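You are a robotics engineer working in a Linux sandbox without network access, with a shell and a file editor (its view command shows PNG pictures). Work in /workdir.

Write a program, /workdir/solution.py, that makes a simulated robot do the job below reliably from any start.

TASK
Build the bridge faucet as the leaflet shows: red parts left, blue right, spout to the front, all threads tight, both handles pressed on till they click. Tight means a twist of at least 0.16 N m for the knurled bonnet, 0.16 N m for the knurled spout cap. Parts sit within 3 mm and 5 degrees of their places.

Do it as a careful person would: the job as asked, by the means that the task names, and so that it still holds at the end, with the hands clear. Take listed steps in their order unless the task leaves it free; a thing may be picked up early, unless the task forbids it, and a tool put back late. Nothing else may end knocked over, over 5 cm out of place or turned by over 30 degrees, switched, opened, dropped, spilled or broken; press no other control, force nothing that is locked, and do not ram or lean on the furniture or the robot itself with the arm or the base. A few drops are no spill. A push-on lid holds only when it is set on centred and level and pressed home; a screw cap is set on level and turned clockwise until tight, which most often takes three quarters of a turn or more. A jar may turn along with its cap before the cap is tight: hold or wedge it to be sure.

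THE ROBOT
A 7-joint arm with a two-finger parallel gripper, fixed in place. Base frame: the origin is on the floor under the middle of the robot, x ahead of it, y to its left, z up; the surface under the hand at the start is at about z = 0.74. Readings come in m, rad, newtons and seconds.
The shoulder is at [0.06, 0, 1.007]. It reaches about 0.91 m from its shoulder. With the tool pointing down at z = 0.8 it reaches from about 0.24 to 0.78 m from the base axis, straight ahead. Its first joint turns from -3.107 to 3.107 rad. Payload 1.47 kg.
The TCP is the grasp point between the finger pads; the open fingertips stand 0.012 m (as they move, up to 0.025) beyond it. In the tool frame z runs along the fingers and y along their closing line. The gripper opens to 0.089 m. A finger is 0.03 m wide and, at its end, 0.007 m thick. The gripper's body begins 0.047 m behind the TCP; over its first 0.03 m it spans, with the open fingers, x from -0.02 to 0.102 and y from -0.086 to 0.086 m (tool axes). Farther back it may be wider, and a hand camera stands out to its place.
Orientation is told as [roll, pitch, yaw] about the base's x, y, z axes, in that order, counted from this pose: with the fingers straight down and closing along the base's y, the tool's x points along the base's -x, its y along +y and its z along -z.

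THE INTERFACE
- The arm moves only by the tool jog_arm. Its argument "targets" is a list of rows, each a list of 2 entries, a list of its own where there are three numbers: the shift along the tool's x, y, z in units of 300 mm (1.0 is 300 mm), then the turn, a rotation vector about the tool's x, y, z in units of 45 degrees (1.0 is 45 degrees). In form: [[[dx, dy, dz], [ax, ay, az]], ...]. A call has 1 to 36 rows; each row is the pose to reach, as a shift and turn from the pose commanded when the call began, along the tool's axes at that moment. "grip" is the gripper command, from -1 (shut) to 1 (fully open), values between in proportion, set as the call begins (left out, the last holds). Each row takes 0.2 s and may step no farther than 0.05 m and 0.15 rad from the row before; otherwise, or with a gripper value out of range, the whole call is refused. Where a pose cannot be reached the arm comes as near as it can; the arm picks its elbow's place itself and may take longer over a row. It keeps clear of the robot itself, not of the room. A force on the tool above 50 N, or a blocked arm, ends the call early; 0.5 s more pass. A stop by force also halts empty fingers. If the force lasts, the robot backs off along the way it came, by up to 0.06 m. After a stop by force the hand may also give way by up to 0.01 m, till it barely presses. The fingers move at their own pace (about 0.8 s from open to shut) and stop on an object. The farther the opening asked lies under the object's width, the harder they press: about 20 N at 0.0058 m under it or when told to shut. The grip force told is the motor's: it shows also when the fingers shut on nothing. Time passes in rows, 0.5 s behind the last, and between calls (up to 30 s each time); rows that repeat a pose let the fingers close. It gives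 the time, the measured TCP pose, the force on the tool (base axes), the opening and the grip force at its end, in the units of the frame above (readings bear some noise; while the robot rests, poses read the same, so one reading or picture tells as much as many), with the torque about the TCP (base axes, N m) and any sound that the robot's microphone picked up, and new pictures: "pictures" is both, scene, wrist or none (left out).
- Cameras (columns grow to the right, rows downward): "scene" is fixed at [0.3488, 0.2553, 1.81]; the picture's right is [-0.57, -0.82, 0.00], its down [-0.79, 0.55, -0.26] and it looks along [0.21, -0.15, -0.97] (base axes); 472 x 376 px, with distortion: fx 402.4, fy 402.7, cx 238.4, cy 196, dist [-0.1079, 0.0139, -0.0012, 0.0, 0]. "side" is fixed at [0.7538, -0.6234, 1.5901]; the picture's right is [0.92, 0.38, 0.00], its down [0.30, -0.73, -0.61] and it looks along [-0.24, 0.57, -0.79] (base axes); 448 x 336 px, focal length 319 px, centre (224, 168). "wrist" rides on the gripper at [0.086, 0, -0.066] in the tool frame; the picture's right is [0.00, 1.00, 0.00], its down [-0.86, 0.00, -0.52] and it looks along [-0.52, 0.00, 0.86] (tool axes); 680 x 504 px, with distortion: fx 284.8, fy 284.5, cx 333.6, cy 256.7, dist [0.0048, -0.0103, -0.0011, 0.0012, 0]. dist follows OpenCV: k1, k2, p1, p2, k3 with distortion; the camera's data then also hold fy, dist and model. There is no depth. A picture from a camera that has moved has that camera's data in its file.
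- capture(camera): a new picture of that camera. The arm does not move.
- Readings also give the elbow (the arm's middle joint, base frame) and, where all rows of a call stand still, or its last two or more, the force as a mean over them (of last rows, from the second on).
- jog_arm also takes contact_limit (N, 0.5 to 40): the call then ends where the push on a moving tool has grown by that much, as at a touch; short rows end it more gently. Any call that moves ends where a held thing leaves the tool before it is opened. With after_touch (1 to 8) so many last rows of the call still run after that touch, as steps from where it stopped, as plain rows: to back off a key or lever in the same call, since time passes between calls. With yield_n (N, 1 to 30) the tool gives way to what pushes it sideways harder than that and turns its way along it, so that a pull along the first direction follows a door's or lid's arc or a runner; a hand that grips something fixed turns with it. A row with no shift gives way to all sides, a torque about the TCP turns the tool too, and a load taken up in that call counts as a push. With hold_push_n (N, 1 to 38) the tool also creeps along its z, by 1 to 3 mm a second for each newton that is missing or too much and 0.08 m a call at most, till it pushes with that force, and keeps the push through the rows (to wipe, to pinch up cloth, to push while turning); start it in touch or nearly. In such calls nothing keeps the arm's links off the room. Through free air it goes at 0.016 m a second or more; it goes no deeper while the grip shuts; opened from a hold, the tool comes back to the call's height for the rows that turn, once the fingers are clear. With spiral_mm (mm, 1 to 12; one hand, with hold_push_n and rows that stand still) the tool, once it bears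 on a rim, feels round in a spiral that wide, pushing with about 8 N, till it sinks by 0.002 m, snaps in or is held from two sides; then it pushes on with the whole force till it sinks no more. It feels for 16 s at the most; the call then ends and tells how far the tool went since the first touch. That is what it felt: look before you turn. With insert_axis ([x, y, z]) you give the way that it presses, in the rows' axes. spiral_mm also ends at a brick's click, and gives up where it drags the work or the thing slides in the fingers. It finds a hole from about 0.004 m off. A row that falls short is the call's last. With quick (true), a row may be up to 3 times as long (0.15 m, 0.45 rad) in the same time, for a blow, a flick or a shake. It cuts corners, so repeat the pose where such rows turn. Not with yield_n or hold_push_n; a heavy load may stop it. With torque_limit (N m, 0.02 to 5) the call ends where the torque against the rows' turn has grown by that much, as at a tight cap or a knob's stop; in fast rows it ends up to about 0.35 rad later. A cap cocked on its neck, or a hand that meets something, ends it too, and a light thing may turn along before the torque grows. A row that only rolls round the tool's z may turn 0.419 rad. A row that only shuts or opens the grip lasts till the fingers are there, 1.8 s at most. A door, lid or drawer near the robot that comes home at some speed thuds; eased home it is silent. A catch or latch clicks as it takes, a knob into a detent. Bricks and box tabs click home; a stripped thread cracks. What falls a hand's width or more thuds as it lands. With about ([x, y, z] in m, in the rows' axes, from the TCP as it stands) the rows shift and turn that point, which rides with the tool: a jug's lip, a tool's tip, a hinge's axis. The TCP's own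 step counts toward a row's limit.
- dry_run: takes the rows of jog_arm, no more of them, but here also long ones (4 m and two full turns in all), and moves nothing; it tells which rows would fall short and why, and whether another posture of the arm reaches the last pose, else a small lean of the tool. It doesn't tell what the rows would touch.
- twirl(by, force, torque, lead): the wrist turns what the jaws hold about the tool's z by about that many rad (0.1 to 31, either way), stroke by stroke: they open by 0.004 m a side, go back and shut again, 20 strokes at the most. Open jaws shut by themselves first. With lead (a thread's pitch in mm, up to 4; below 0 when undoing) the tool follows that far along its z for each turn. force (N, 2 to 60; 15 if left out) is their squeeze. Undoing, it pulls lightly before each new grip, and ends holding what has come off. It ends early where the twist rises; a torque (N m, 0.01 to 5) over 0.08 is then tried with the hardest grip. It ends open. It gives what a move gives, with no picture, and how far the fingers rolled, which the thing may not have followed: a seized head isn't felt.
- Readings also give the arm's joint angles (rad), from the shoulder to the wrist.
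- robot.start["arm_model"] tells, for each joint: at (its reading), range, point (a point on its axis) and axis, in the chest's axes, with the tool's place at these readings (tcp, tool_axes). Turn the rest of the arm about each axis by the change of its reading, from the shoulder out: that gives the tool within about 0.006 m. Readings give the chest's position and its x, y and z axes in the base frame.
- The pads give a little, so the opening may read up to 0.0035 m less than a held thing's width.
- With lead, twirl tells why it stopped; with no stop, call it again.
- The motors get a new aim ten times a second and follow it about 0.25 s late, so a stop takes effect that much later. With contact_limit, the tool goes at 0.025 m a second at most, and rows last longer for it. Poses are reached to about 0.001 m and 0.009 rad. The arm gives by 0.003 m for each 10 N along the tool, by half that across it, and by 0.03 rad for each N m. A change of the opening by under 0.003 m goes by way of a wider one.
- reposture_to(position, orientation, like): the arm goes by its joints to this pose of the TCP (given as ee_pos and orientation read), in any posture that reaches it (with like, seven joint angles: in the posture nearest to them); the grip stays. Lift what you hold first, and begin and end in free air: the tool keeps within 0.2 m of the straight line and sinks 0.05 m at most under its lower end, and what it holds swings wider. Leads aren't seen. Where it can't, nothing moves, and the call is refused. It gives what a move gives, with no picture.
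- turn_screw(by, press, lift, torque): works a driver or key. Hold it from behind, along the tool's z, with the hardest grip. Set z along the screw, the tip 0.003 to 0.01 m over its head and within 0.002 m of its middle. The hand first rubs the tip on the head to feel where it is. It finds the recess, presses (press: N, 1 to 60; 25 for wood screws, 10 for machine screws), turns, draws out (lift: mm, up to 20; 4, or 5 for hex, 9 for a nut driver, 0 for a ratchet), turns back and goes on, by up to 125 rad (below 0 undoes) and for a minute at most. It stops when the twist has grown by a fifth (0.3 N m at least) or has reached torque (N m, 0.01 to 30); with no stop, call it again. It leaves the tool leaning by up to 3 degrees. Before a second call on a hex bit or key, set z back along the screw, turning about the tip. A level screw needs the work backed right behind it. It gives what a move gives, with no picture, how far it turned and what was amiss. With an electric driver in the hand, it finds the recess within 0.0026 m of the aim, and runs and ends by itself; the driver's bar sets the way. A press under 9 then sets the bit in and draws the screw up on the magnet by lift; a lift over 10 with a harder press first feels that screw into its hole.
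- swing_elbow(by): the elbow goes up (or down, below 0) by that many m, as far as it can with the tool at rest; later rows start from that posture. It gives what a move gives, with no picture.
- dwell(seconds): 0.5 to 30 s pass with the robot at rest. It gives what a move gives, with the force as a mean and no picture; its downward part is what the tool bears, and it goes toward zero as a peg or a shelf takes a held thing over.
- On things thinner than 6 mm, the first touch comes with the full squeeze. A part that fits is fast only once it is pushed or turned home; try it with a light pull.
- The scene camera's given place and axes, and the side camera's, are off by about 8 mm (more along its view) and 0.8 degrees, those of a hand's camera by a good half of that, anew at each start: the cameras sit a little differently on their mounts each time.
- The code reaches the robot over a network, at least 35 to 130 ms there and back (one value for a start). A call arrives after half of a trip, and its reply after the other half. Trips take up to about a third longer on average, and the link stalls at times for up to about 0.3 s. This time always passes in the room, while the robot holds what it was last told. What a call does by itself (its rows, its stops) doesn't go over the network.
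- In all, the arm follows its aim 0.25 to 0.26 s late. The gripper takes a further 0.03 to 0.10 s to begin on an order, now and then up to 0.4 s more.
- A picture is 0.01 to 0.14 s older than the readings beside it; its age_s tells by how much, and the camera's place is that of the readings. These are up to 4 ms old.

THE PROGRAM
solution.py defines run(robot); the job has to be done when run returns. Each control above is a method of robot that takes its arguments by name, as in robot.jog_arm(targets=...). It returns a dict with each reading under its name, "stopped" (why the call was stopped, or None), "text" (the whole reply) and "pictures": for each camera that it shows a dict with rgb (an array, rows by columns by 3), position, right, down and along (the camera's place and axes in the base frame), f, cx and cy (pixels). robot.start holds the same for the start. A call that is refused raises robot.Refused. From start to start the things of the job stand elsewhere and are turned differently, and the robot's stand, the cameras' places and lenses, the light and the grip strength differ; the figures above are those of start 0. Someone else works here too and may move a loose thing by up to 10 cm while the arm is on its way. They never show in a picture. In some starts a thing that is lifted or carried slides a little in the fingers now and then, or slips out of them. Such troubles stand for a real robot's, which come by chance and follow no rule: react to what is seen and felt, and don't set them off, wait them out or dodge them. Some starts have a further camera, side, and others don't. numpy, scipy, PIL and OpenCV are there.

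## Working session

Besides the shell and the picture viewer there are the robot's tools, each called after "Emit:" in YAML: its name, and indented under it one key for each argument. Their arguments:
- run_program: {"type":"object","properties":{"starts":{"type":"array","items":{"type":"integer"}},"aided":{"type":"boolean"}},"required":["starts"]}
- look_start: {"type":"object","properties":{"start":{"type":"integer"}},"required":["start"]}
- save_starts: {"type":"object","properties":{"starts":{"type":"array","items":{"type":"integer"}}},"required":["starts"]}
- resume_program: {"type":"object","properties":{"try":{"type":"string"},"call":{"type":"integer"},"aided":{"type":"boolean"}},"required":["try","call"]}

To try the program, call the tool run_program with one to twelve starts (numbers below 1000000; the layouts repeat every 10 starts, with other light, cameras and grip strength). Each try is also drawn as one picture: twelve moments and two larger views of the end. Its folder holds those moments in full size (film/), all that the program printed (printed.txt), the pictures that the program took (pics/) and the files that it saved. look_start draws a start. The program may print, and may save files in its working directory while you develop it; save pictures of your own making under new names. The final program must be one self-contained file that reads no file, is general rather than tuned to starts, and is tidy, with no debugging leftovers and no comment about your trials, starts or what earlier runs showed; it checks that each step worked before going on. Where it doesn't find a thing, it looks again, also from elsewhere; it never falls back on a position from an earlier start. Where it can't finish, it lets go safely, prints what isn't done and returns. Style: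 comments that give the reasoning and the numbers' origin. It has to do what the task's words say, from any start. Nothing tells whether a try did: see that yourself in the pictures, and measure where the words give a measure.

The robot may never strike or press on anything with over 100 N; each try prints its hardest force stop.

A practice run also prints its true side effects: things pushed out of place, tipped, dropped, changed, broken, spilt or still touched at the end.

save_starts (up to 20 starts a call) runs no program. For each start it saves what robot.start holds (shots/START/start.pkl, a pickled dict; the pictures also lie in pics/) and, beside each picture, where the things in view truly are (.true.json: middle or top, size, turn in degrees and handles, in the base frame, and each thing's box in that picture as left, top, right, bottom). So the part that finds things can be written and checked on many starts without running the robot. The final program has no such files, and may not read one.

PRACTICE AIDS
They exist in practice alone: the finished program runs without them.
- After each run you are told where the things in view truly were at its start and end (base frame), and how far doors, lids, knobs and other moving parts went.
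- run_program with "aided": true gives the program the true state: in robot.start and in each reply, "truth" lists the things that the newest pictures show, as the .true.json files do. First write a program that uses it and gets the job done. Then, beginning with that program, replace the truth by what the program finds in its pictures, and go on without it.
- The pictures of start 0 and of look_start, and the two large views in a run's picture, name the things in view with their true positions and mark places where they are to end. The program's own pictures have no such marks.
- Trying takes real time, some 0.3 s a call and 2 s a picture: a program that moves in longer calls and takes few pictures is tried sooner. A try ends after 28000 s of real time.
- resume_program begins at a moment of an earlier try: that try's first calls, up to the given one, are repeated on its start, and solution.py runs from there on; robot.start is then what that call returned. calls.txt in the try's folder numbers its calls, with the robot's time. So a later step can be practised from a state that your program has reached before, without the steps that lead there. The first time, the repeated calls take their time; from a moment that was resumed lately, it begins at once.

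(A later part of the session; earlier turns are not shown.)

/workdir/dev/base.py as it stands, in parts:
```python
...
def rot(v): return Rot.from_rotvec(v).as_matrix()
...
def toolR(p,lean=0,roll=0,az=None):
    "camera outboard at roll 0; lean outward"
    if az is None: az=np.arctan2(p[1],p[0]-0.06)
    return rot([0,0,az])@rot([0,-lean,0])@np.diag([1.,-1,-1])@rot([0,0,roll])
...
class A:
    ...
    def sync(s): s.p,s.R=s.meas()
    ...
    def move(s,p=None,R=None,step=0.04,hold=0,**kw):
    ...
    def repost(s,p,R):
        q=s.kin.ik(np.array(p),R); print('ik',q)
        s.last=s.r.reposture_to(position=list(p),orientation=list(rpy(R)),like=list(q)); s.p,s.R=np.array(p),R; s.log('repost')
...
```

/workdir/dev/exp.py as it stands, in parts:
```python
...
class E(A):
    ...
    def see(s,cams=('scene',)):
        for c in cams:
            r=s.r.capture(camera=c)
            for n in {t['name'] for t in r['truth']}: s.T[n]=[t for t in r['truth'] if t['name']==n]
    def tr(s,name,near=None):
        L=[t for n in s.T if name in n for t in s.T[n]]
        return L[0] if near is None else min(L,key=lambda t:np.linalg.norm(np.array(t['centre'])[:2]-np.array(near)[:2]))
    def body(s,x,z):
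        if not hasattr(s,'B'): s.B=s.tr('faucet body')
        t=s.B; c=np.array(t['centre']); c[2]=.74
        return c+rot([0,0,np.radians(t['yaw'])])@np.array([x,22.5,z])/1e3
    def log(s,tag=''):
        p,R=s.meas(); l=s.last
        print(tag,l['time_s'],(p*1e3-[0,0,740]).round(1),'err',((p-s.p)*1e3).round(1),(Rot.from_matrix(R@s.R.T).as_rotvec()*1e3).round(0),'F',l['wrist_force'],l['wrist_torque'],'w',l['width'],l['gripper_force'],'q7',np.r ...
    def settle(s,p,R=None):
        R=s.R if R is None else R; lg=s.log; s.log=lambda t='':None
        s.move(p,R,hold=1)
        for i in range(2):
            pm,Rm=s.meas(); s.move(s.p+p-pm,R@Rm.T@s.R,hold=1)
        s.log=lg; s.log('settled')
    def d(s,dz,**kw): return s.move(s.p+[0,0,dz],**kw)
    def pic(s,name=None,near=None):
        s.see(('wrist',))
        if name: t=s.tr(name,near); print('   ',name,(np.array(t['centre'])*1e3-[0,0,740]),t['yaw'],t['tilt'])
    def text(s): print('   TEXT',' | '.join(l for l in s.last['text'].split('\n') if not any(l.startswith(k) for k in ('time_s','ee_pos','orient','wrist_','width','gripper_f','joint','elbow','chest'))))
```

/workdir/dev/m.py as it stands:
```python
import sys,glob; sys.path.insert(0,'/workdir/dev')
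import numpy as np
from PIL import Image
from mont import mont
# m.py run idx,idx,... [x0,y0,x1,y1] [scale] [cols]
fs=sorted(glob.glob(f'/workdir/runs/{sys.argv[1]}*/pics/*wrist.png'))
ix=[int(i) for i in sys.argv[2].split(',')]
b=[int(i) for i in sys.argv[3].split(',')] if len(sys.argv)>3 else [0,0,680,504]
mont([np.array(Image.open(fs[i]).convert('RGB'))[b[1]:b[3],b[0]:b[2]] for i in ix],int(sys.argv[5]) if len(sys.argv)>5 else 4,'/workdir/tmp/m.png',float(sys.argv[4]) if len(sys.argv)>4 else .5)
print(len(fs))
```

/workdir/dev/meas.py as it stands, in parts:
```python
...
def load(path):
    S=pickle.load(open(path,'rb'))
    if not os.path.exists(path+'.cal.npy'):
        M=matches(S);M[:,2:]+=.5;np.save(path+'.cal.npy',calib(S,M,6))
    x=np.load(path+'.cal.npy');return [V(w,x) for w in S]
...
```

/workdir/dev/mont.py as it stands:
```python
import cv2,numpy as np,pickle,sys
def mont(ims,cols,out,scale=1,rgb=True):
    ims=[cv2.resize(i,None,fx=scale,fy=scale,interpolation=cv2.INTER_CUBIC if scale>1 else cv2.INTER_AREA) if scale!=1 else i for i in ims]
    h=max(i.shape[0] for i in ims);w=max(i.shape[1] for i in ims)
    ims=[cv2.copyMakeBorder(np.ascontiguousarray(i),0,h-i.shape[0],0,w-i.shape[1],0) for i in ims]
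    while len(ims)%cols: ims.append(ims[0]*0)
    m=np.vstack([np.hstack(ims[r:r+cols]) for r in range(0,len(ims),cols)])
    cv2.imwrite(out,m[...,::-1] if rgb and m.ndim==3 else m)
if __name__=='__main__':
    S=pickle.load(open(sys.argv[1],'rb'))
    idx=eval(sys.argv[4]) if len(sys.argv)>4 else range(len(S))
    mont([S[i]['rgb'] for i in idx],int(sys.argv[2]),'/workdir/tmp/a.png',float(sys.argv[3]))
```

View /workdir/tmp/m.png

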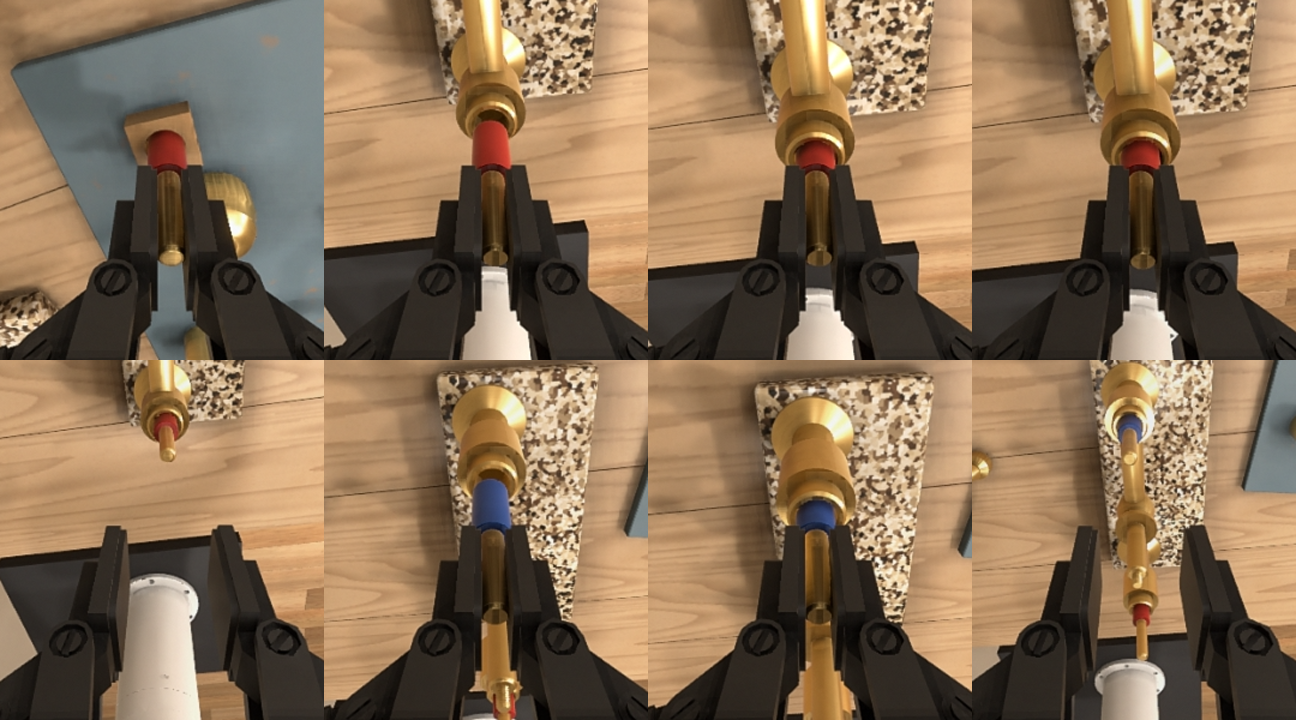

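```bash
cd /workdir && ls runs/003_start0/pics runs/004_start0/pics runs/005_start0/pics runs/002_start0/pics| grep -v json | tr '\n' ' '; ls tmp pics; python3 -c "
import pickle
for r in ('002','003','004','005'):
    try:
        S=pickle.load(open(f'runs/{r}_start0/shots.pkl','rb'));print(r,[(i,s['tag']) for i,s in enumerate(S)])
    except Exception as e: print(e)"
```

```text
runs/002_start0/pics: 000_scene.png 000_side.png 000_wrist.png 002_wrist.png 003_scene.png 003_wrist.png 004_wrist.png 005_wrist.png 006_wrist.png 007_wrist.png 009_side.png  runs/003_start0/pics: 000_scene.png 000_side.png 000_wrist.png 007_wrist.png 011_wrist.png 014_wrist.png 018_wrist.png 021_wrist.png 027_wrist.png 030_wrist.png 034_wrist.png  runs/004_start0/pics: 000_scene.png 000_side.png 000_wrist.png 005_wrist.png 008_wrist.png 012_wrist.png 015_wrist.png 019_wrist.png 024_wrist.png 028_wrist.png 031_wrist.png 037_wrist.png 043_wrist.png 050_wrist.png 056_wrist.png 062_wrist.png 068_wrist.png 074_wrist.png 080_wrist.png 087_wrist.png 093_wrist.png 099_wrist.png 105_wrist.png 111_wrist.png 117_wrist.png 123_wrist.png 129_wrist.png 134_wrist.png 140_wrist.png 146_wrist.png 152_wrist.png 157_wrist.png 163_wrist.png 168_wrist.png 174_wrist.png 179_wrist.png 185_wrist.png 190_wrist.png 196_wrist.png 201_wrist.png 207_wrist.png 212_wrist.png  runs/005_start0/pics: 000_scene.png 000_side.png 000_wrist.png 005_scene.png 008_scene.png 011_scene.png 015_scene.png pics:

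tmp:
a.png
all_scene.png
all_side.png
all_wrist.png
b.png
chk.py
m.png
m.py
t.py
[Errno 2] No such file or directory: 'runs/002_start0/shots.pkl'
003 [(0, 'cal'), (1, 'cal'), (2, 'cal'), (3, 'cal'), (4, 'cal'), (5, 'cal'), (6, 'cal'), (7, 'cal')]
004 [(0, 'cal'), (1, 'cal'), (2, 'cal'), (3, 'cal'), (4, 'cal'), (5, 'cal'), (6, 'cal'), (7, 'cal'), (8, 'hot'), (9, 'hot'), (10, 'hot'), (11, 'bluecart'), (12, 'bluecart'), (13, 'bluecart'), (14, 'collar'), (15, 'collar'), (16, 'collar'), (17, 'cap'), (18, 'cap'), (19, 'cap'), (20, 'cap'), (21, 'cap'), (22, 'cap'), (23, 'bonnet'), (24, 'bonnet'), (25, 'bonnet'), (26, 'bonnet'), (27, 'bonnet'), (28, 'body'), (29, 'body'), (30, 'body'), (31, 'postL'), (32, 'postL'), (33, 'postL'), (34, 'riser'), (35, 'riser'), (36, 'spout'), (37, 'spout'), (38, 'spout')]
[Errno 2] No such file or directory: 'runs/005_start0/shots.pkl'
```

```bash
cd /workdir && python3 dev/m.py 002 1,2,3,4,5,6 0,0,680,504 0.5 3
```

```text
7
```

View /workdir/tmp/m.png

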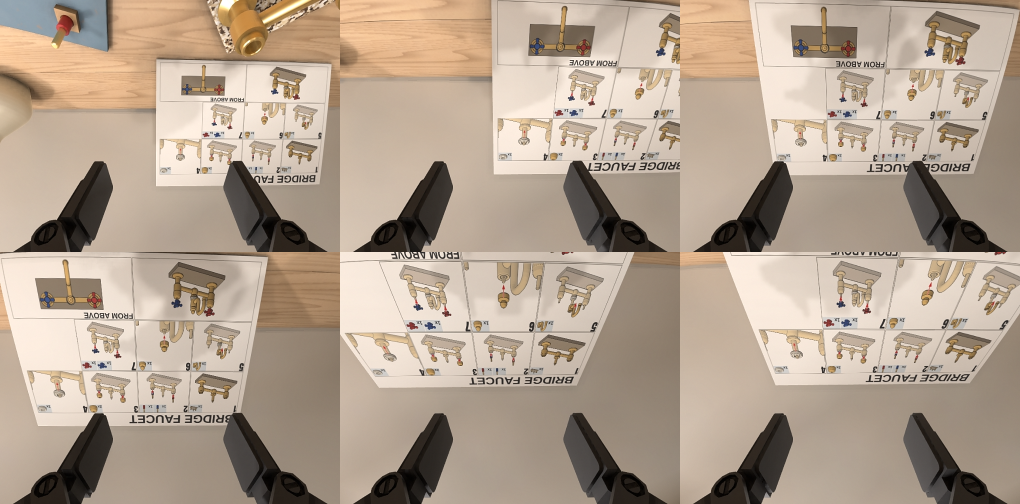

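```bash
cd /workdir && python3 -c "
from PIL import Image
im=Image.open('runs/002_start0/pics/006_wrist.png').crop((50,0,540,250)).rotate(180);im.resize((1470,750),Image.LANCZOS).save('tmp/m.png')"
```

```text
(no output)
```

View /workdir/tmp/m.png

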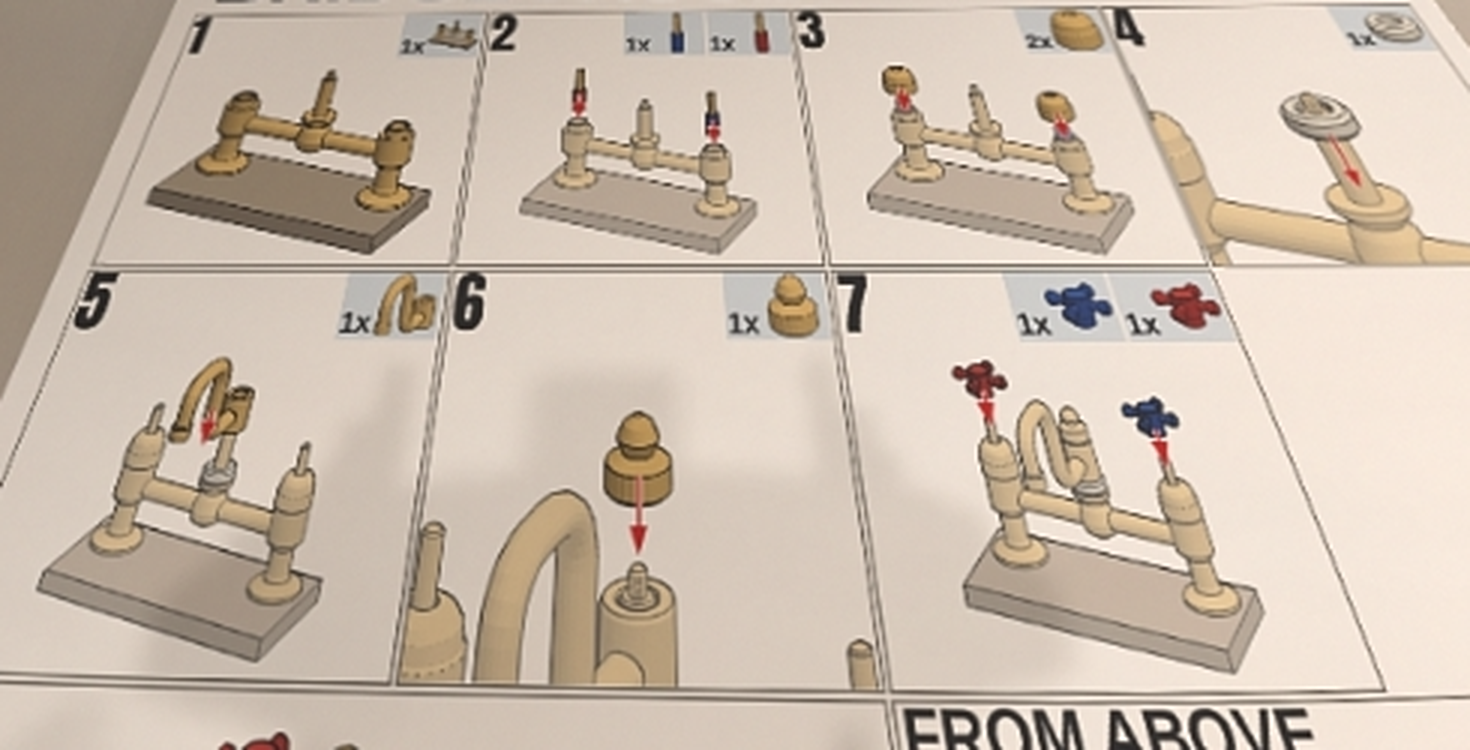

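```bash
cd /workdir && tail -3 runs/007_start1/calls.txt | cut -c1-150; cat > solution.py <<'E'
import sys; sys.path.insert(0,'/workdir/dev')
from exp import *
def run(robot):
    a=E(robot); p=np.array([.3,0,1.1]); a.repost(p,toolR(p)); a.see(('scene',))
    name='bonnet'
    c=np.array(a.tr(name,(.65,-.3))['centre']); print(name,c); g=c+[0,0,-.017+.027]
    p=np.r_[g[:2],1.0]; a.repost(p,toolR(p,.3)); R=toolR(g)
    a.move(g+[0,0,.05],R,grip=.4); a.settle(g,R); a.pic(name,c); a.move(grip=-1,hold=3); a.pic(name,c)
    a.d(.03,step=.01); a.move(p,toolR(p,.3)); a.pic(name,c)
    t=a.body(100,172+27+6); R=toolR(t); a.repost(t+[0,0,.07],R); a.settle(t,R); print('target',t); a.pic(name,t)
    a.d(-.08,step=.005,contact_limit=4); a.text(); a.pic(name,t); a.sync()
    a.move(hold=3,hold_push_n=5); a.text(); a.sync(); a.pic(name,t)
    for i in range(8):
        a.last=robot.twirl(by=3.14,force=20,torque=.25,lead=2); a.log('twirl'); a.text(); a.sync(); a.pic(name,t)
        if 'twist' in a.last['text']: break
    a.d(.12); a.pic(name,t)
E
```

```text
47 83.5 s jog_arm
48 84.9 s jog_arm
49 85.0 s capture
```

Emit:
resume_program:
  try: "007_start1"
  call: 48
  aided: true

```text
start 1: the program ran to its end; ended at 229 s after 37 calls; force stops 0; side effects: none; picture: runs/008_start1/film.png
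truly, at the start (base frame, m): faucet body on its granite slab middle [0.483, -0.075, 0.829], turned -3.0 degrees; red cartridge middle [0.707, -0.282, 0.791], turned -99.0 degrees; blue cartridge middle [0.725, 0.229, 0.791], turned -87.0 degrees; porcelain collar middle [0.636, 0.29, 0.761], turned -26.0 degrees; swan neck spout middle [0.516, -0.303, 0.815], turned -9.0 degrees; knurled bonnet middle [0.546, 0.421, 0.763], turned 129.0 degrees; hot handle middle [0.662, 0.17, 0.769], turned -100.0 degrees; knurled bonnet middle [0.656, -0.289, 0.771], turned -78.0 degrees; cold handle middle [0.61, -0.382, 0.769], turned -99.0 degrees; knurled spout cap middle [0.516, 0.124, 0.758], turned -88.0 degrees; collar board middle [0.612, 0.283, 0.753], turned -87.0 degrees
truly, at the end (base frame, m): faucet body on its granite slab middle [0.483, -0.076, 0.829], turned -3.0 degrees; red cartridge middle [0.385, -0.048, 0.874], turned -80.0 degrees; blue cartridge middle [0.584, -0.059, 0.874], turned -108.0 degrees; porcelain collar middle [0.636, 0.29, 0.761], turned -26.0 degrees; swan neck spout middle [0.516, -0.303, 0.815], turned -9.0 degrees; knurled bonnet middle [0.546, 0.421, 0.763], turned 129.0 degrees; hot handle middle [0.662, 0.17, 0.769], turned -100.0 degrees; knurled bonnet middle [0.584, -0.059, 0.864], turned -59.0 degrees; cold handle middle [0.61, -0.382, 0.769], turned -99.0 degrees; knurled spout cap middle [0.516, 0.124, 0.758], turned -88.0 degrees; spout board middle [0.589, -0.323, 0.764], turned -99.0 degrees; leaflet middle [0.909, -0.13, 0.873], turned -96.0 degrees; collar board middle [0.612, 0.283, 0.753], turned -87.0 degrees
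n the row's line, as far along as the tool got
    bonnet [584. -59. 129.] -59.0 0
move 110.6 [584.5 -59.  139.1] err [0. 0. 0.] [-2.  0.  0.] F [-3.9, -2.0, 3.2] [-0.02, 0.04, -0.01] w 0.0403 23.6 q7 0.0  {'mean force': [-3.5, -1.26, 3.09]}
   TEXT mean force: [-3.5, -1.26, 3.09]
    bonnet [584. -59. 129.] -59.0 0
twirl 127.8 [584.5 -59.  138.4] err [ 0.   0.  -0.7] [3. 1. 5.] F [-0.8, -0.4, 0.0] [0.0, -0.01, 0.0] w 0.0605 0.0 q7 -0.01  {'mean force': [0.14, -0.07, 0.19], 'fingers rolled': 3.142, 'strokes': 3}
   TEXT mean force: [0.14, -0.07, 0.19] | fingers rolled: 3.142 | strokes: 3
    bonnet [584. -59. 128.] 121.0 0
twirl 145.3 [584.2 -59.1 137.6] err [-0.3 -0.1 -0.8] [12. -8. -3.] F [-0.1, -0.1, -0.5] [0.03, -0.03, -0.01] w 0.0605 0.2 q7 -0.02  {'mean force': [-0.15, 0.0, -0.1], 'fingers rolled': 3.142, 'strokes': 3}
   TEXT mean force: [-0.15, 0.0, -0.1] | fingers rolled: 3.142 | strokes: 3
    bonnet [584. -59. 127.] -59.0 0
twirl 163.0 [584.1 -59.2 136.7] err [-0.1 -0.1 -0.9] [7. 1. 2.] F [0.7, -0.1, -0.5] [-0.05, 0.0, 0.02] w 0.0605 0.0 q7 -0.03  {'mean force': [0.01, -0.22, -0.02], 'fingers rolled': 3.142, 'strokes': 3}
   TEXT mean force: [0.01, -0.22, -0.02] | fingers rolled: 3.142 | strokes: 3
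    bonnet [584. -59. 126.] 122.0 0
twirl 171.6 [584.6 -59.4 136. ] err [ 0.5 -0.2 -0.7] [   -0.    69. -3135.] F [1.0, 0.3, -0.1] [0.0, -0.03, 0.04] w 0.0605 0.1 q7 3.0  {'mean force': [0.01, -0.06, 0.16], 'fingers rolled': 3.142, 'strokes': 2}
   TEXT mean force: [0.01, -0.06, 0.16] | fingers rolled: 3.142 | strokes: 2
    bonnet [584. -59. 126.] -57.0 0
twirl 195.0 [583.5 -58.8 135.8] err [-1.1  0.6 -0.2] [-2.  2. -6.] F [-0.1, -0.6, 0.6] [0.03, -0.01, 0.01] w 0.0605 0.0 q7 2.92  {'mean force': [0.0, 0.28, -0.14], 'fingers rolled': 3.142, 'strokes': 3}
   TEXT mean force: [0.0, 0.28, -0.14] | fingers rolled: 3.142 | strokes: 3
    bonnet [584. -59. 125.] 121.0 0
twirl 227.2 [584.1 -58.6 135.7] err [ 0.6  0.2 -0.1] [   3.  -38. 2192.] F [0.2, 0.1, 0.9] [-0.04, 0.0, 0.02] w 0.0603 0.0 q7 0.84 the twist at the wrist rose to the torque asked for {'mean force': [-0.04, 0.01, -0.08], 'fingers rolled': 2.321, 'strokes': 4}
   TEXT mean force: [-0.04, 0.01, -0.08] | fingers rolled: 2.321 | strokes: 4 | stopped: the twist at the wrist rose to the torque asked for
    bonnet [584. -59. 124.] -59.0 0
move 229.3 [583.5 -59.1 256.4] err [-0.6 -0.5  0.7] [0. 0. 0.] F [0.5, -0.1, -0.6] [-0.01, 0.0, 0.01] w 0.0603 0.0 q7 0.89  
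    bonnet [584. -59. 124.] -59.0 0
```

```bash
cd /workdir && head -22 runs/008_start1/printed.txt | cut -c1-200;  python3 dev/m.py 008 1,2,3,4,5,7,12,13 200,150,470,450 1.2
```

```text
ik [-0.0004 -0.7986 -0.      2.3101  0.0001  1.6299 -0.0003]
repost 86.9 [299.7   0.1 359.9] err [-0.3  0.1 -0.1] [-0. -4. -1.] F [-0.6, -0.2, -0.2] [0.02, 0.02, 0.0] w 0.0307 0.0 q7 -0.0  
bonnet [ 0.656 -0.289  0.771]
ik [-0.4516  0.4222 -0.      1.4839  0.      0.9354  0.    ]
repost 89.2 [ 656.  -289.7  260. ] err [ 0.  -0.7  0. ] [ 3.  6. -2.] F [0.3, 0.0, 0.5] [0.01, -0.01, 0.01] w 0.0307 0.1 q7 -0.0  
move 91.0 [ 655.6 -288.2   91.3] err [-0.4  0.8  0.3] [ 2. -1. -2.] F [0.0, 0.5, -0.5] [-0.03, 0.04, -0.03] w 0.0629 0.0 q7 -0.01  
settled 94.2 [ 656.5 -288.7   41.8] err [-0.5  0.3  0.2] [0. 1. 3.] F [0.4, 1.5, 0.4] [0.01, 0.02, 0.02] w 0.0629 0.0 q7 -0.01  
    bonnet [ 656. -289.   31.] -78.0 0
move 96.1 [ 656.5 -288.9   41.9] err [-0.5  0.1  0.3] [0. 1. 3.] F [0.0, -0.8, -0.7] [-0.01, -0.01, 0.05] w 0.0403 23.4 q7 -0.01  {'mean force': [-0.12, -0.02, 0.14]}
    bonnet [ 657. -289.   31.] -78.0 0
move 97.7 [ 656.9 -288.5   70.8] err [-0.1  0.5 -0.8] [0. 1. 3.] F [-0.2, -0.3, -2.5] [-0.01, -0.01, 0.03] w 0.0403 23.3 q7 -0.01  
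move 99.3 [ 655.2 -289.   260.4] err [-0.8  0.   0.4] [ 2.  4. -0.] F [0.4, 0.0, -1.6] [-0.03, 0.0, 0.01] w 0.0403 24.3 q7 -0.01  
    bonnet [ 658. -290.  251.] -80.0 17
ik [-0.1118  0.1692 -0.      1.6961  0.0001  1.2762 -0.0001]
repost 101.4 [584.2 -58.9 275.1] err [ 0.2 -0.1  0.1] [ 2.  2. -4.] F [-0.7, -0.1, -1.8] [0.0, -0.02, 0.02] w 0.0403 24.2 q7 0.0  
settled 105.4 [584.8 -58.4 204.5] err [-0.  -0.4  0.1] [-2.  4. -3.] F [0.4, 1.0, -2.0] [0.0, -0.01, -0.03] w 0.0403 23.6 q7 0.0  
target [ 0.584  -0.0588  0.945 ]
    bonnet [585. -58. 194.] -59.0 0
move 109.1 [584.5 -59.  139.1] err [-0.3 -1.  14.7] [-2.  4. -3.] F [1.4, 0.6, -2.5] [-0.04, -0.01, -0.06] w 0.0403 24.0 q7 0.0 stopped in row 15: the force on the tool changed by as much as was asked
   TEXT stopped in row 15: the force on the tool changed by as much as was asked; the commanded pose now lies on the row's line, as far along as the tool got
    bonnet [584. -59. 129.] -59.0 0
move 110.6 [584.5 -59.  139.1] err [0. 0. 0.] [-2.  0.  0.] F [-3.9, -2.0, 3.2] [-0.02, 0.04, -0.01] w 0.0403 23.6 q7 0.0  {'mean force': [-3.5, -1.26, 3.09]}
14
```

View /workdir/tmp/m.png

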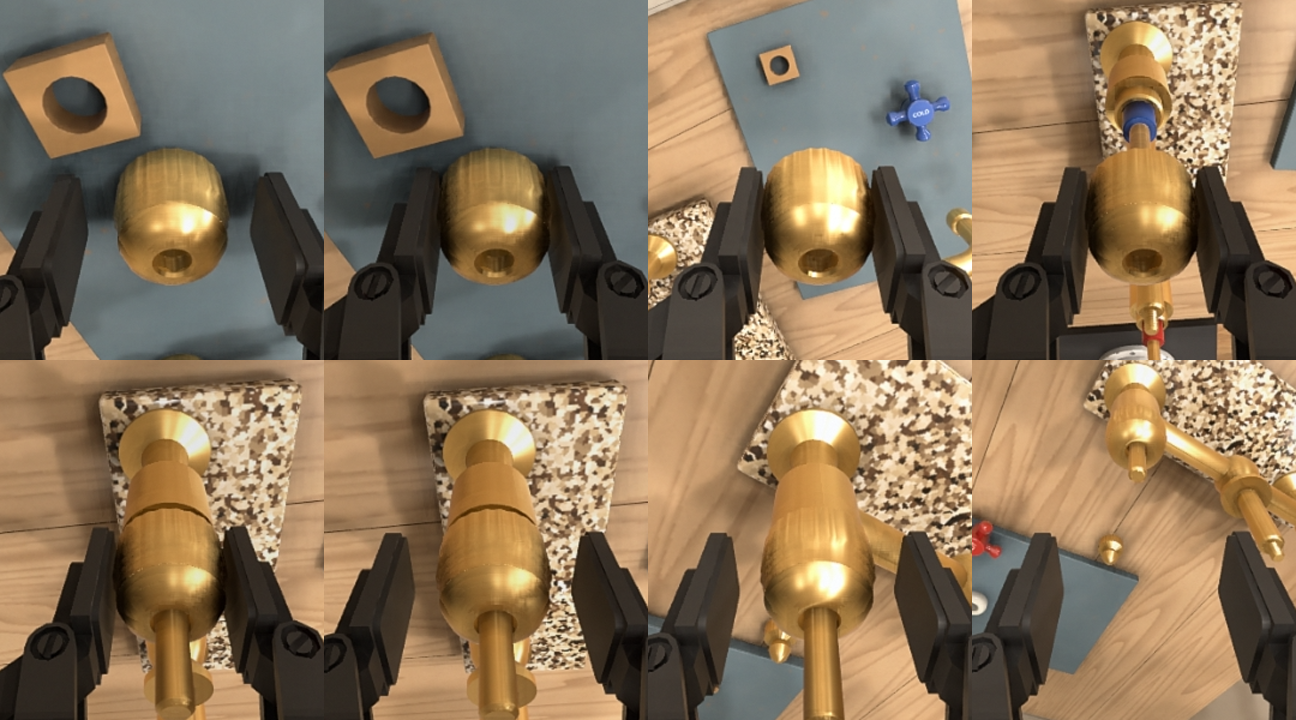

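```bash
cd /workdir && tail -2 runs/008_start1/calls.txt | cut -c1-150; sed -i "s/l\['stopped'\] or '',{k:v for k,v in l.items() if k not in/(l['stopped'] or '')[:70],{k:v for k,v in l.items() if not k.startswith('stopped') and k not in/" dev/exp.py; cat > solution.py <<'E'
import sys; sys.path.insert(0,'/workdir/dev')
from exp import *
def run(robot):
    a=E(robot); p=np.array([.3,0,1.1]); a.repost(p,toolR(p)); a.see(('scene',))
    t=a.body(100,135); R=toolR(t); a.repost(t+[0,0,.12],R); a.settle(t,R); a.move(grip=-1,hold=3)
    for i in range(8):
        a.move(R=a.R@rot([0,0,.02]),hold=1); a.pic('bonnet',t)
        if abs(a.last['wrist_torque'][2])>.4: break
    a.move(grip=.4,hold=2); a.d(.13)
    name='porcelain'
    c=np.array(a.tr(name)['centre']); print(name,c); g=c+[0,0,-.007+.027]
    p=np.r_[g[:2],1.0]; a.repost(p,toolR(p,.3)); R=toolR(g)
    a.move(g+[0,0,.05],R,grip=.1); a.settle(g,R); a.pic(name,c); a.move(grip=-1,hold=3)
    a.d(.03,step=.01); a.move(p,toolR(p,.3)); a.pic(name,c)
    t=a.body(0,178+27+6); R=toolR(t); a.repost(t+[0,0,.07],R); a.settle(t,R); print('target',t); a.pic(name,t)
    a.d(-.09,step=.005,contact_limit=4); a.pic(name,t); a.sync()
    a.move(grip=.1,hold=2); a.d(.14); a.pic(name,t)
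    name='swan'; s=a.tr(name); Rs=rot([0,0,np.radians(s['yaw'])])@rot([.035,0,0]); c=np.array(s['centre']); o=c+Rs@[0,.0655,-.063]; print(o)
    g=o+Rs@[0,0,.035]; R=Rs@np.array([[0,1,0],[1,0,0],[0,0,-1.]]).T
    p=np.r_[g[:2],1.0]; a.repost(p,R); a.move(g+[0,0,.05],R,grip=.1); a.settle(g,R); a.pic(name,c); a.move(grip=-1,hold=3); a.pic(name)
    a.move(a.p-R[:,2]*.05,step=.01); a.move(p,hold=3); a.pic(name)
E
```

```text
84 229.3 s jog_arm
85 229.4 s capture
```

Emit:
resume_program:
  try: "008_start1"
  call: 84
  aided: true

```text
start 1: the program ran to its end; ended at 288 s after 57 calls; force stops 0; side effects: faucet spout is still touched; picture: runs/009_start1/film.png
truly, at the start (base frame, m): faucet body on its granite slab middle [0.483, -0.075, 0.829], turned -3.0 degrees; red cartridge middle [0.707, -0.282, 0.791], turned -99.0 degrees; blue cartridge middle [0.725, 0.229, 0.791], turned -87.0 degrees; porcelain collar middle [0.636, 0.29, 0.761], turned -26.0 degrees; swan neck spout middle [0.516, -0.303, 0.815], turned -9.0 degrees; knurled bonnet middle [0.546, 0.421, 0.763], turned 129.0 degrees; hot handle middle [0.662, 0.17, 0.769], turned -100.0 degrees; knurled bonnet middle [0.656, -0.289, 0.771], turned -78.0 degrees; cold handle middle [0.61, -0.382, 0.769], turned -99.0 degrees; knurled spout cap middle [0.516, 0.124, 0.758], turned -88.0 degrees; collar board middle [0.612, 0.283, 0.753], turned -87.0 degrees
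truly, at the end (base frame, m): faucet body on its granite slab middle [0.483, -0.075, 0.829], turned -3.0 degrees; red cartridge middle [0.385, -0.048, 0.874], turned -81.0 degrees; blue cartridge middle [0.584, -0.059, 0.874], turned -105.0 degrees; porcelain collar middle [0.485, -0.053, 0.859], turned -90.0 degrees; swan neck spout middle [0.503, -0.267, 0.908], turned -6.0 degrees; knurled bonnet middle [0.546, 0.421, 0.763], turned 129.0 degrees; hot handle middle [0.662, 0.17, 0.769], turned -100.0 degrees; knurled bonnet middle [0.584, -0.059, 0.864], turned -59.0 degrees; cold handle middle [0.59, -0.281, 0.775], turned -88.0 degrees; knurled spout cap middle [0.516, 0.124, 0.758], turned -88.0 degrees; spout board middle [0.563, -0.224, 0.776], turned -94.0 degrees; leaflet middle [0.909, -0.13, 0.873], turned -96.0 degrees
celain [636. 290.  21.] -26.0 0
move 261.2 [635.6 289.5  40.5] err [-1.1  0.  -0.7] [ 2.  2. -1.] F [0.6, -0.4, 0.4] [0.03, 0.03, 0.03] w 0.036 23.9 q7 0.0  {'mean force': [0.11, 0.04, 0.27]}
move 262.7 [637.1 289.1  72.1] err [ 0.4 -0.4  0.9] [ 2.  2. -1.] F [0.7, -0.2, -0.2] [0.01, -0.02, 0.02] w 0.036 23.9 q7 -0.0  
move 264.4 [637.8 287.1 259. ] err [ 1.8 -2.9 -1. ] [-3. -4.  4.] F [0.1, 0.6, -0.4] [0.01, 0.01, 0.04] w 0.036 23.7 q7 0.0  
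    porcelain [644. 290. 241.] -28.0 18
ik [-0.1257 -0.1694 -0.      2.0681  0.0001  1.2428 -0.0001]
repost 266.1 [484.2 -54.4 280.6] err [ 0.  -0.9 -0.4] [ 2. -0.  5.] F [-0.5, -0.6, -1.5] [-0.03, 0.03, 0.0] w 0.036 23.6 q7 -0.01  
settled 269.4 [484.7 -53.1 211. ] err [-0.6  0.9 -1. ] [-2. -4. -2.] F [0.1, -0.1, 0.4] [0.02, -0.04, -0.02] w 0.036 24.2 q7 0.01  
target [ 0.4842 -0.0535  0.951 ]
    porcelain [486. -54. 192.] -61.0 1
move 271.3 [484.8 -53.7 191.2] err [-0.5  0.3 69.2] [-2. -4. -2.] F [-0.4, 0.3, 0.0] [0.02, -0.02, 0.0] w 0.036 24.0 q7 0.01 stopped in row 6: the force on the tool changed by as much as was aske 
    porcelain [486. -54. 172.] -61.0 6
move 272.8 [485.7 -53.4 191.1] err [ 0.9  0.3 -0.1] [0. 0. 0.] F [-0.1, 0.0, 0.7] [-0.01, 0.0, 0.04] w 0.0493 0.0 q7 0.01  {'mean force': [0.23, -0.12, 0.16]}
move 274.2 [486.2 -54.8 333.3] err [ 1.4 -1.1  2.1] [-0. -1. -0.] F [-0.8, 0.5, -0.7] [0.0, 0.03, 0.01] w 0.0493 0.1 q7 0.01  
    porcelain [484. -53. 119.] -90.0 0
[ 0.5266 -0.2362  0.7543]
ik [-0.4839  0.1695 -0.0012  1.7365  0.0352  1.2469 -1.91  ]
repost 277.4 [ 526.5 -237.4  259.8] err [ 0.1 -0.  -0.2] [4. 1. 2.] F [0.7, 0.3, -0.3] [-0.02, -0.02, 0.02] w 0.0493 0.0 q7 -1.92  
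move 279.0 [ 526.5 -238.9   98.2] err [ 0.1 -1.5 -1.1] [4. 2. 2.] F [-0.8, 0.0, 0.7] [0.01, -0.02, 0.0] w 0.0493 0.1 q7 -1.94  
settled 282.2 [ 526.3 -236.8   48.8] err [-0.5 -0.4 -0.6] [-3. -1. -3.] F [0.3, 0.3, -0.3] [-0.02, 0.0, 0.0] w 0.0493 0.0 q7 -1.93  
    swan [ 516. -303.   75.] -9.0 2
move 284.1 [ 527.1 -237.9   49.9] err [ 0.3 -1.5  0.5] [-4. -0. -1.] F [0.9, 0.7, -0.4] [0.01, -0.02, 0.01] w 0.032 23.9 q7 -1.93  {'mean force': [0.33, -0.11, -0.07]}
    swan [ 516. -303.   75.] -9.0 2
move 285.9 [ 527.2 -237.8  100.7] err [0.7 0.4 1.3] [-5. -0. -1.] F [0.0, -1.6, -5.3] [-0.06, 0.0, 0.01] w 0.032 24.0 q7 -1.92  
move 288.1 [ 526.6 -236.5  261.4] err [0.2 0.9 1.4] [-2. -3. -3.] F [0.1, -0.4, -2.4] [0.1, -0.08, -0.03] w 0.0305 23.7 q7 -1.91  {'mean force': [-0.17, -0.04, -3.26]}
    swan [ 502. -267.  168.] -6.0 102
```

```bash
cd /workdir && head -38 runs/009_start1/printed.txt | cut -c1-170;  python3 dev/m.py 009 -8,-7,-6,-5,-4,-3,-2,-1 170,130,500,500 1
```

```text
ik [-0.0004 -0.7986 -0.      2.3101  0.0001  1.6299 -0.0003]
repost 231.3 [300.5   0.3 359.6] err [ 0.5  0.3 -0.4] [-4. -4.  2.] F [-0.6, -0.1, -0.3] [0.01, 0.02, 0.0] w 0.0599 0.0 q7 0.0  
ik [-0.1118  0.176  -0.      1.7445  0.0001  1.2209 -0.0001]
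repost 233.5 [584.4 -59.1 254.3] err [ 0.4 -0.3 -0.7] [-2. -4.  0.] F [0.2, 0.0, 0.9] [0.01, -0.01, 0.01] w 0.0599 0.1 q7 -0.01  
settled 237.1 [583.5 -59.5 135.4] err [-0.2 -0.6 -0.6] [-2.  1.  0.] F [-1.1, 0.3, 0.3] [0.0, 0.0, 0.0] w 0.0599 0.0 q7 0.0  
move 238.9 [583.8 -58.7 135.6] err [ 0.1  0.2 -0.4] [0. 1. 0.] F [0.3, 0.5, 1.5] [0.03, 0.0, -0.03] w 0.0401 23.6 q7 0.0  {'mean force': [0.1, 0.28, 0.23]}
move 239.9 [583.9 -58.7 135.6] err [ 0.2  0.2 -0.4] [-0.  0. 11.] F [0.5, -0.6, 0.1] [0.0, -0.03, 0.24] w 0.0401 23.7 q7 0.01  
    bonnet [584. -59. 124.] -59.0 0
move 241.0 [583.9 -58.7 135.5] err [ 0.2  0.2 -0.5] [-0.  1.  7.] F [-0.1, -0.4, -0.2] [-0.03, -0.01, 0.22] w 0.0401 24.3 q7 0.03  
    bonnet [584. -59. 124.] -59.0 0
move 242.1 [583.9 -58.7 135.5] err [ 0.2  0.2 -0.5] [-0.  0.  6.] F [-0.4, -1.0, -0.3] [0.01, 0.04, 0.22] w 0.0401 23.8 q7 0.05  
    bonnet [584. -59. 124.] -59.0 0
move 243.2 [584.  -58.7 135.5] err [ 0.3  0.2 -0.5] [0. 2. 6.] F [-0.9, 2.5, 0.1] [0.02, -0.01, 0.18] w 0.0395 24.0 q7 0.07  
    bonnet [584. -59. 124.] -59.0 0
move 244.3 [584.2 -58.8 135.6] err [ 0.5  0.1 -0.4] [2. 3. 4.] F [-1.3, 1.8, 1.0] [0.04, -0.01, 0.17] w 0.0395 24.1 q7 0.09  
    bonnet [584. -59. 124.] -59.0 0
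move 245.4 [584.4 -58.9 135.5] err [ 0.7 -0.  -0.5] [4. 3. 3.] F [-0.6, 2.7, -0.5] [0.04, 0.05, 0.13] w 0.0395 23.7 q7 0.11  
    bonnet [584. -59. 124.] -59.0 0
move 246.6 [584.6 -58.9 135.5] err [ 0.9 -0.  -0.5] [3. 1. 4.] F [-0.2, 0.2, 0.5] [0.0, 0.0, 0.16] w 0.0395 23.6 q7 0.13  
    bonnet [584. -59. 124.] -59.0 0
move 247.7 [584.3 -58.8 135.5] err [ 0.6  0.1 -0.5] [ 1. -0.  1.] F [0.2, 0.8, -0.8] [0.01, -0.03, 0.12] w 0.039 24.0 q7 0.15  
    bonnet [584. -59. 124.] -59.0 0
move 249.2 [584.3 -58.8 135.5] err [ 0.6  0.1 -0.5] [ 1. -0.  1.] F [-0.4, -0.1, -0.2] [-0.01, -0.03, -0.01] w 0.0621 0.0 q7 0.15  {'mean force': [0.22, -0.07, -0.07]}
move 250.6 [583.  -58.5 264.5] err [-0.7  0.4 -1.5] [ 1. -0.  1.] F [0.5, 0.8, 0.1] [-0.03, -0.03, -0.02] w 0.0621 0.0 q7 0.16  
porcelain [0.636 0.29  0.761]
ik [ 0.4662  0.3575 -0.      1.5782  0.0001  0.9057 -0.0002]
repost 252.8 [636.7 288.  259.4] err [ 0.7 -2.  -0.6] [ 1.  3. -0.] F [-0.6, 0.4, -0.8] [0.01, 0.01, -0.02] w 0.0621 0.3 q7 -0.0  
move 255.2 [635.1 290.9  90.7] err [-0.9  0.9 -0.3] [-1. -3. -1.] F [-0.5, -0.6, 0.0] [-0.02, 0.03, -0.03] w 0.0487 0.2 q7 0.01  
settled 259.3 [635.6 289.6  40.5] err [-1.1  0.1 -0.7] [-5.  1.  4.] F [-0.9, 0.0, -0.7] [0.0, 0.0, 0.04] w 0.0487 0.1 q7 0.0  
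    porcelain [636. 290.  21.] -26.0 0
move 261.2 [635.6 289.5  40.5] err [-1.1  0.  -0.7] [ 2.  2. -1.] F [0.6, -0.4, 0.4] [0.03, 0.03, 0.03] w 0.036 23.9 q7 0.0  {'mean force': [0.11, 0.04, 0.27]}
move 262.7 [637.1 289.1  72.1] err [ 0.4 -0.4  0.9] [ 2.  2. -1.] F [0.7, -0.2, -0.2] [0.01, -0.02, 0.02] w 0.036 23.9 q7 -0.0  
move 264.4 [637.8 287.1 259. ] err [ 1.8 -2.9 -1. ] [-3. -4.  4.] F [0.1, 0.6, -0.4] [0.01, 0.01, 0.04] w 0.036 23.7 q7 0.0  
    porcelain [644. 290. 241.] -28.0 18
ik [-0.1257 -0.1694 -0.      2.0681  0.0001  1.2428 -0.0001]
repost 266.1 [484.2 -54.4 280.6] err [ 0.  -0.9 -0.4] [ 2. -0.  5.] F [-0.5, -0.6, -1.5] [-0.03, 0.03, 0.0] w 0.036 23.6 q7 -0.01  
settled 269.4 [484.7 -53.1 211. ] err [-0.6  0.9 -1. ] [-2. -4. -2.] F [0.1, -0.1, 0.4] [0.02, -0.04, -0.02] w 0.036 24.2 q7 0.01  
target [ 0.4842 -0.0535  0.951 ]
17
```

View /workdir/tmp/m.png

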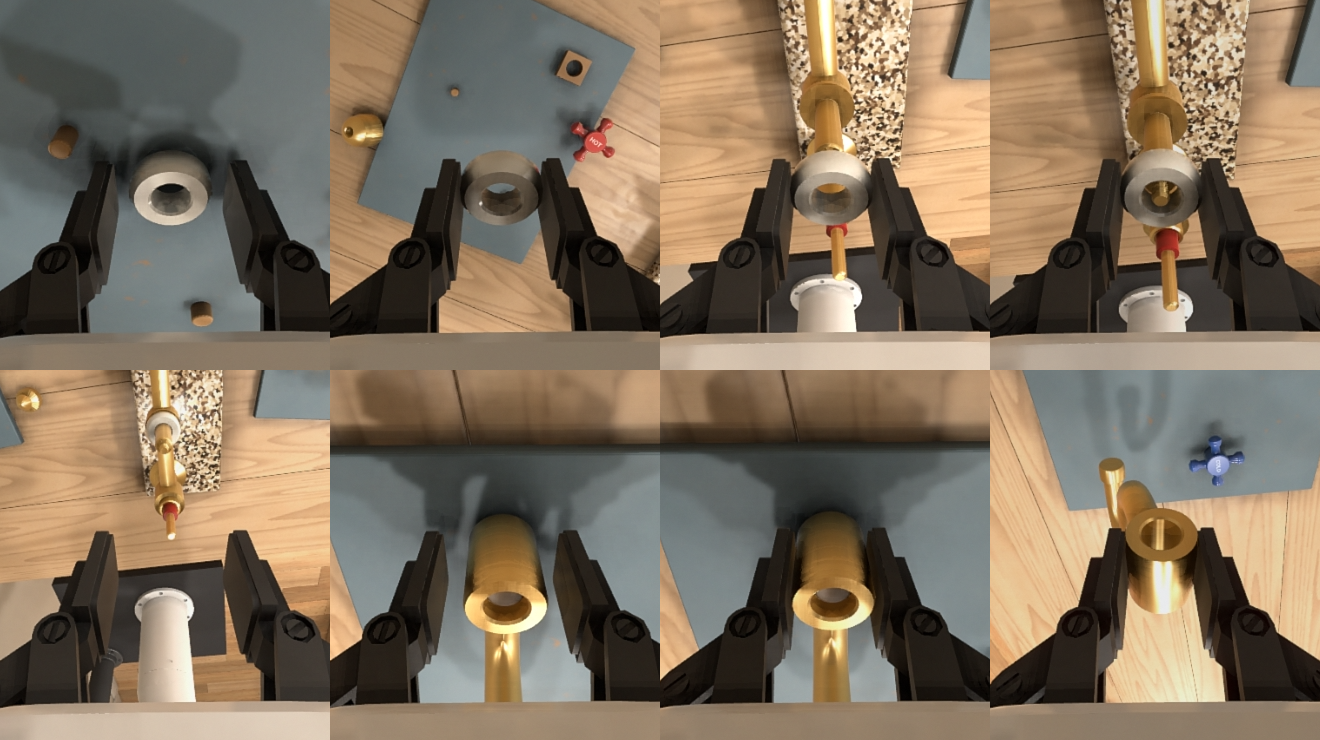

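```bash
cd /workdir && grep -n "274" runs/009_start1/calls.txt
cat > solution.py <<'E'
import sys; sys.path.insert(0,'/workdir/dev')
from exp import *
def run(robot):
    a=E(robot); p=np.array([.3,0,1.1]); a.repost(p,toolR(p)); a.see(('scene',))
    name='swan'; s=a.tr(name); Rs=rot([0,0,np.radians(s['yaw'])])@rot([.035,0,0]); c=np.array(s['centre']); o=c+Rs@[0,.0655,-.063]; print(o)
    G=np.array([[0,1,0],[1,0,0],[0,0,-1.]]).T; gp=np.array([0,-.062,.087])
    g=o+Rs@gp; R=Rs@G
    p=np.r_[g[:2],1.05]; a.repost(p,R); a.move(g+[0,0,.07],R,grip=-.1); a.settle(g,R); a.pic(name,c); a.move(grip=-1,hold=3); a.pic(name)
    Ru=rot([0,0,np.radians(s['yaw'])]); a.move(o+Rs@[0,0,.017]+Ru@(gp-[0,0,.017]),Ru@G,hold=2); a.pic(name)
    for i in range(4): a.d(.012,step=.004,hold=2)
    a.move(p,hold=3); a.pic(name)
    L=[robot.dwell(seconds=.5) for i in range(10)]; print('torque tool',a.R.T@np.mean([l['wrist_torque'] for l in L],0),np.mean([l['mean force'] for l in L],0))
    o=a.body(0,184); Ru=rot([0,0,np.radians(a.B['yaw'])]); t=o+Ru@gp; R=Ru@G
    a.move(t+[0,0,.04],R); a.settle(t,R); a.pic(name); c=np.array(a.tr(name)['centre']); print('sleeve err',(c+Ru@[0,.0655,-.063]-o)*1e3)
    a.d(-.07,step=.003,contact_limit=2.5); a.pic(name); a.move(hold=3)
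E
```

```text
129:129 274.2 s jog_arm
130:130 274.3 s capture
```

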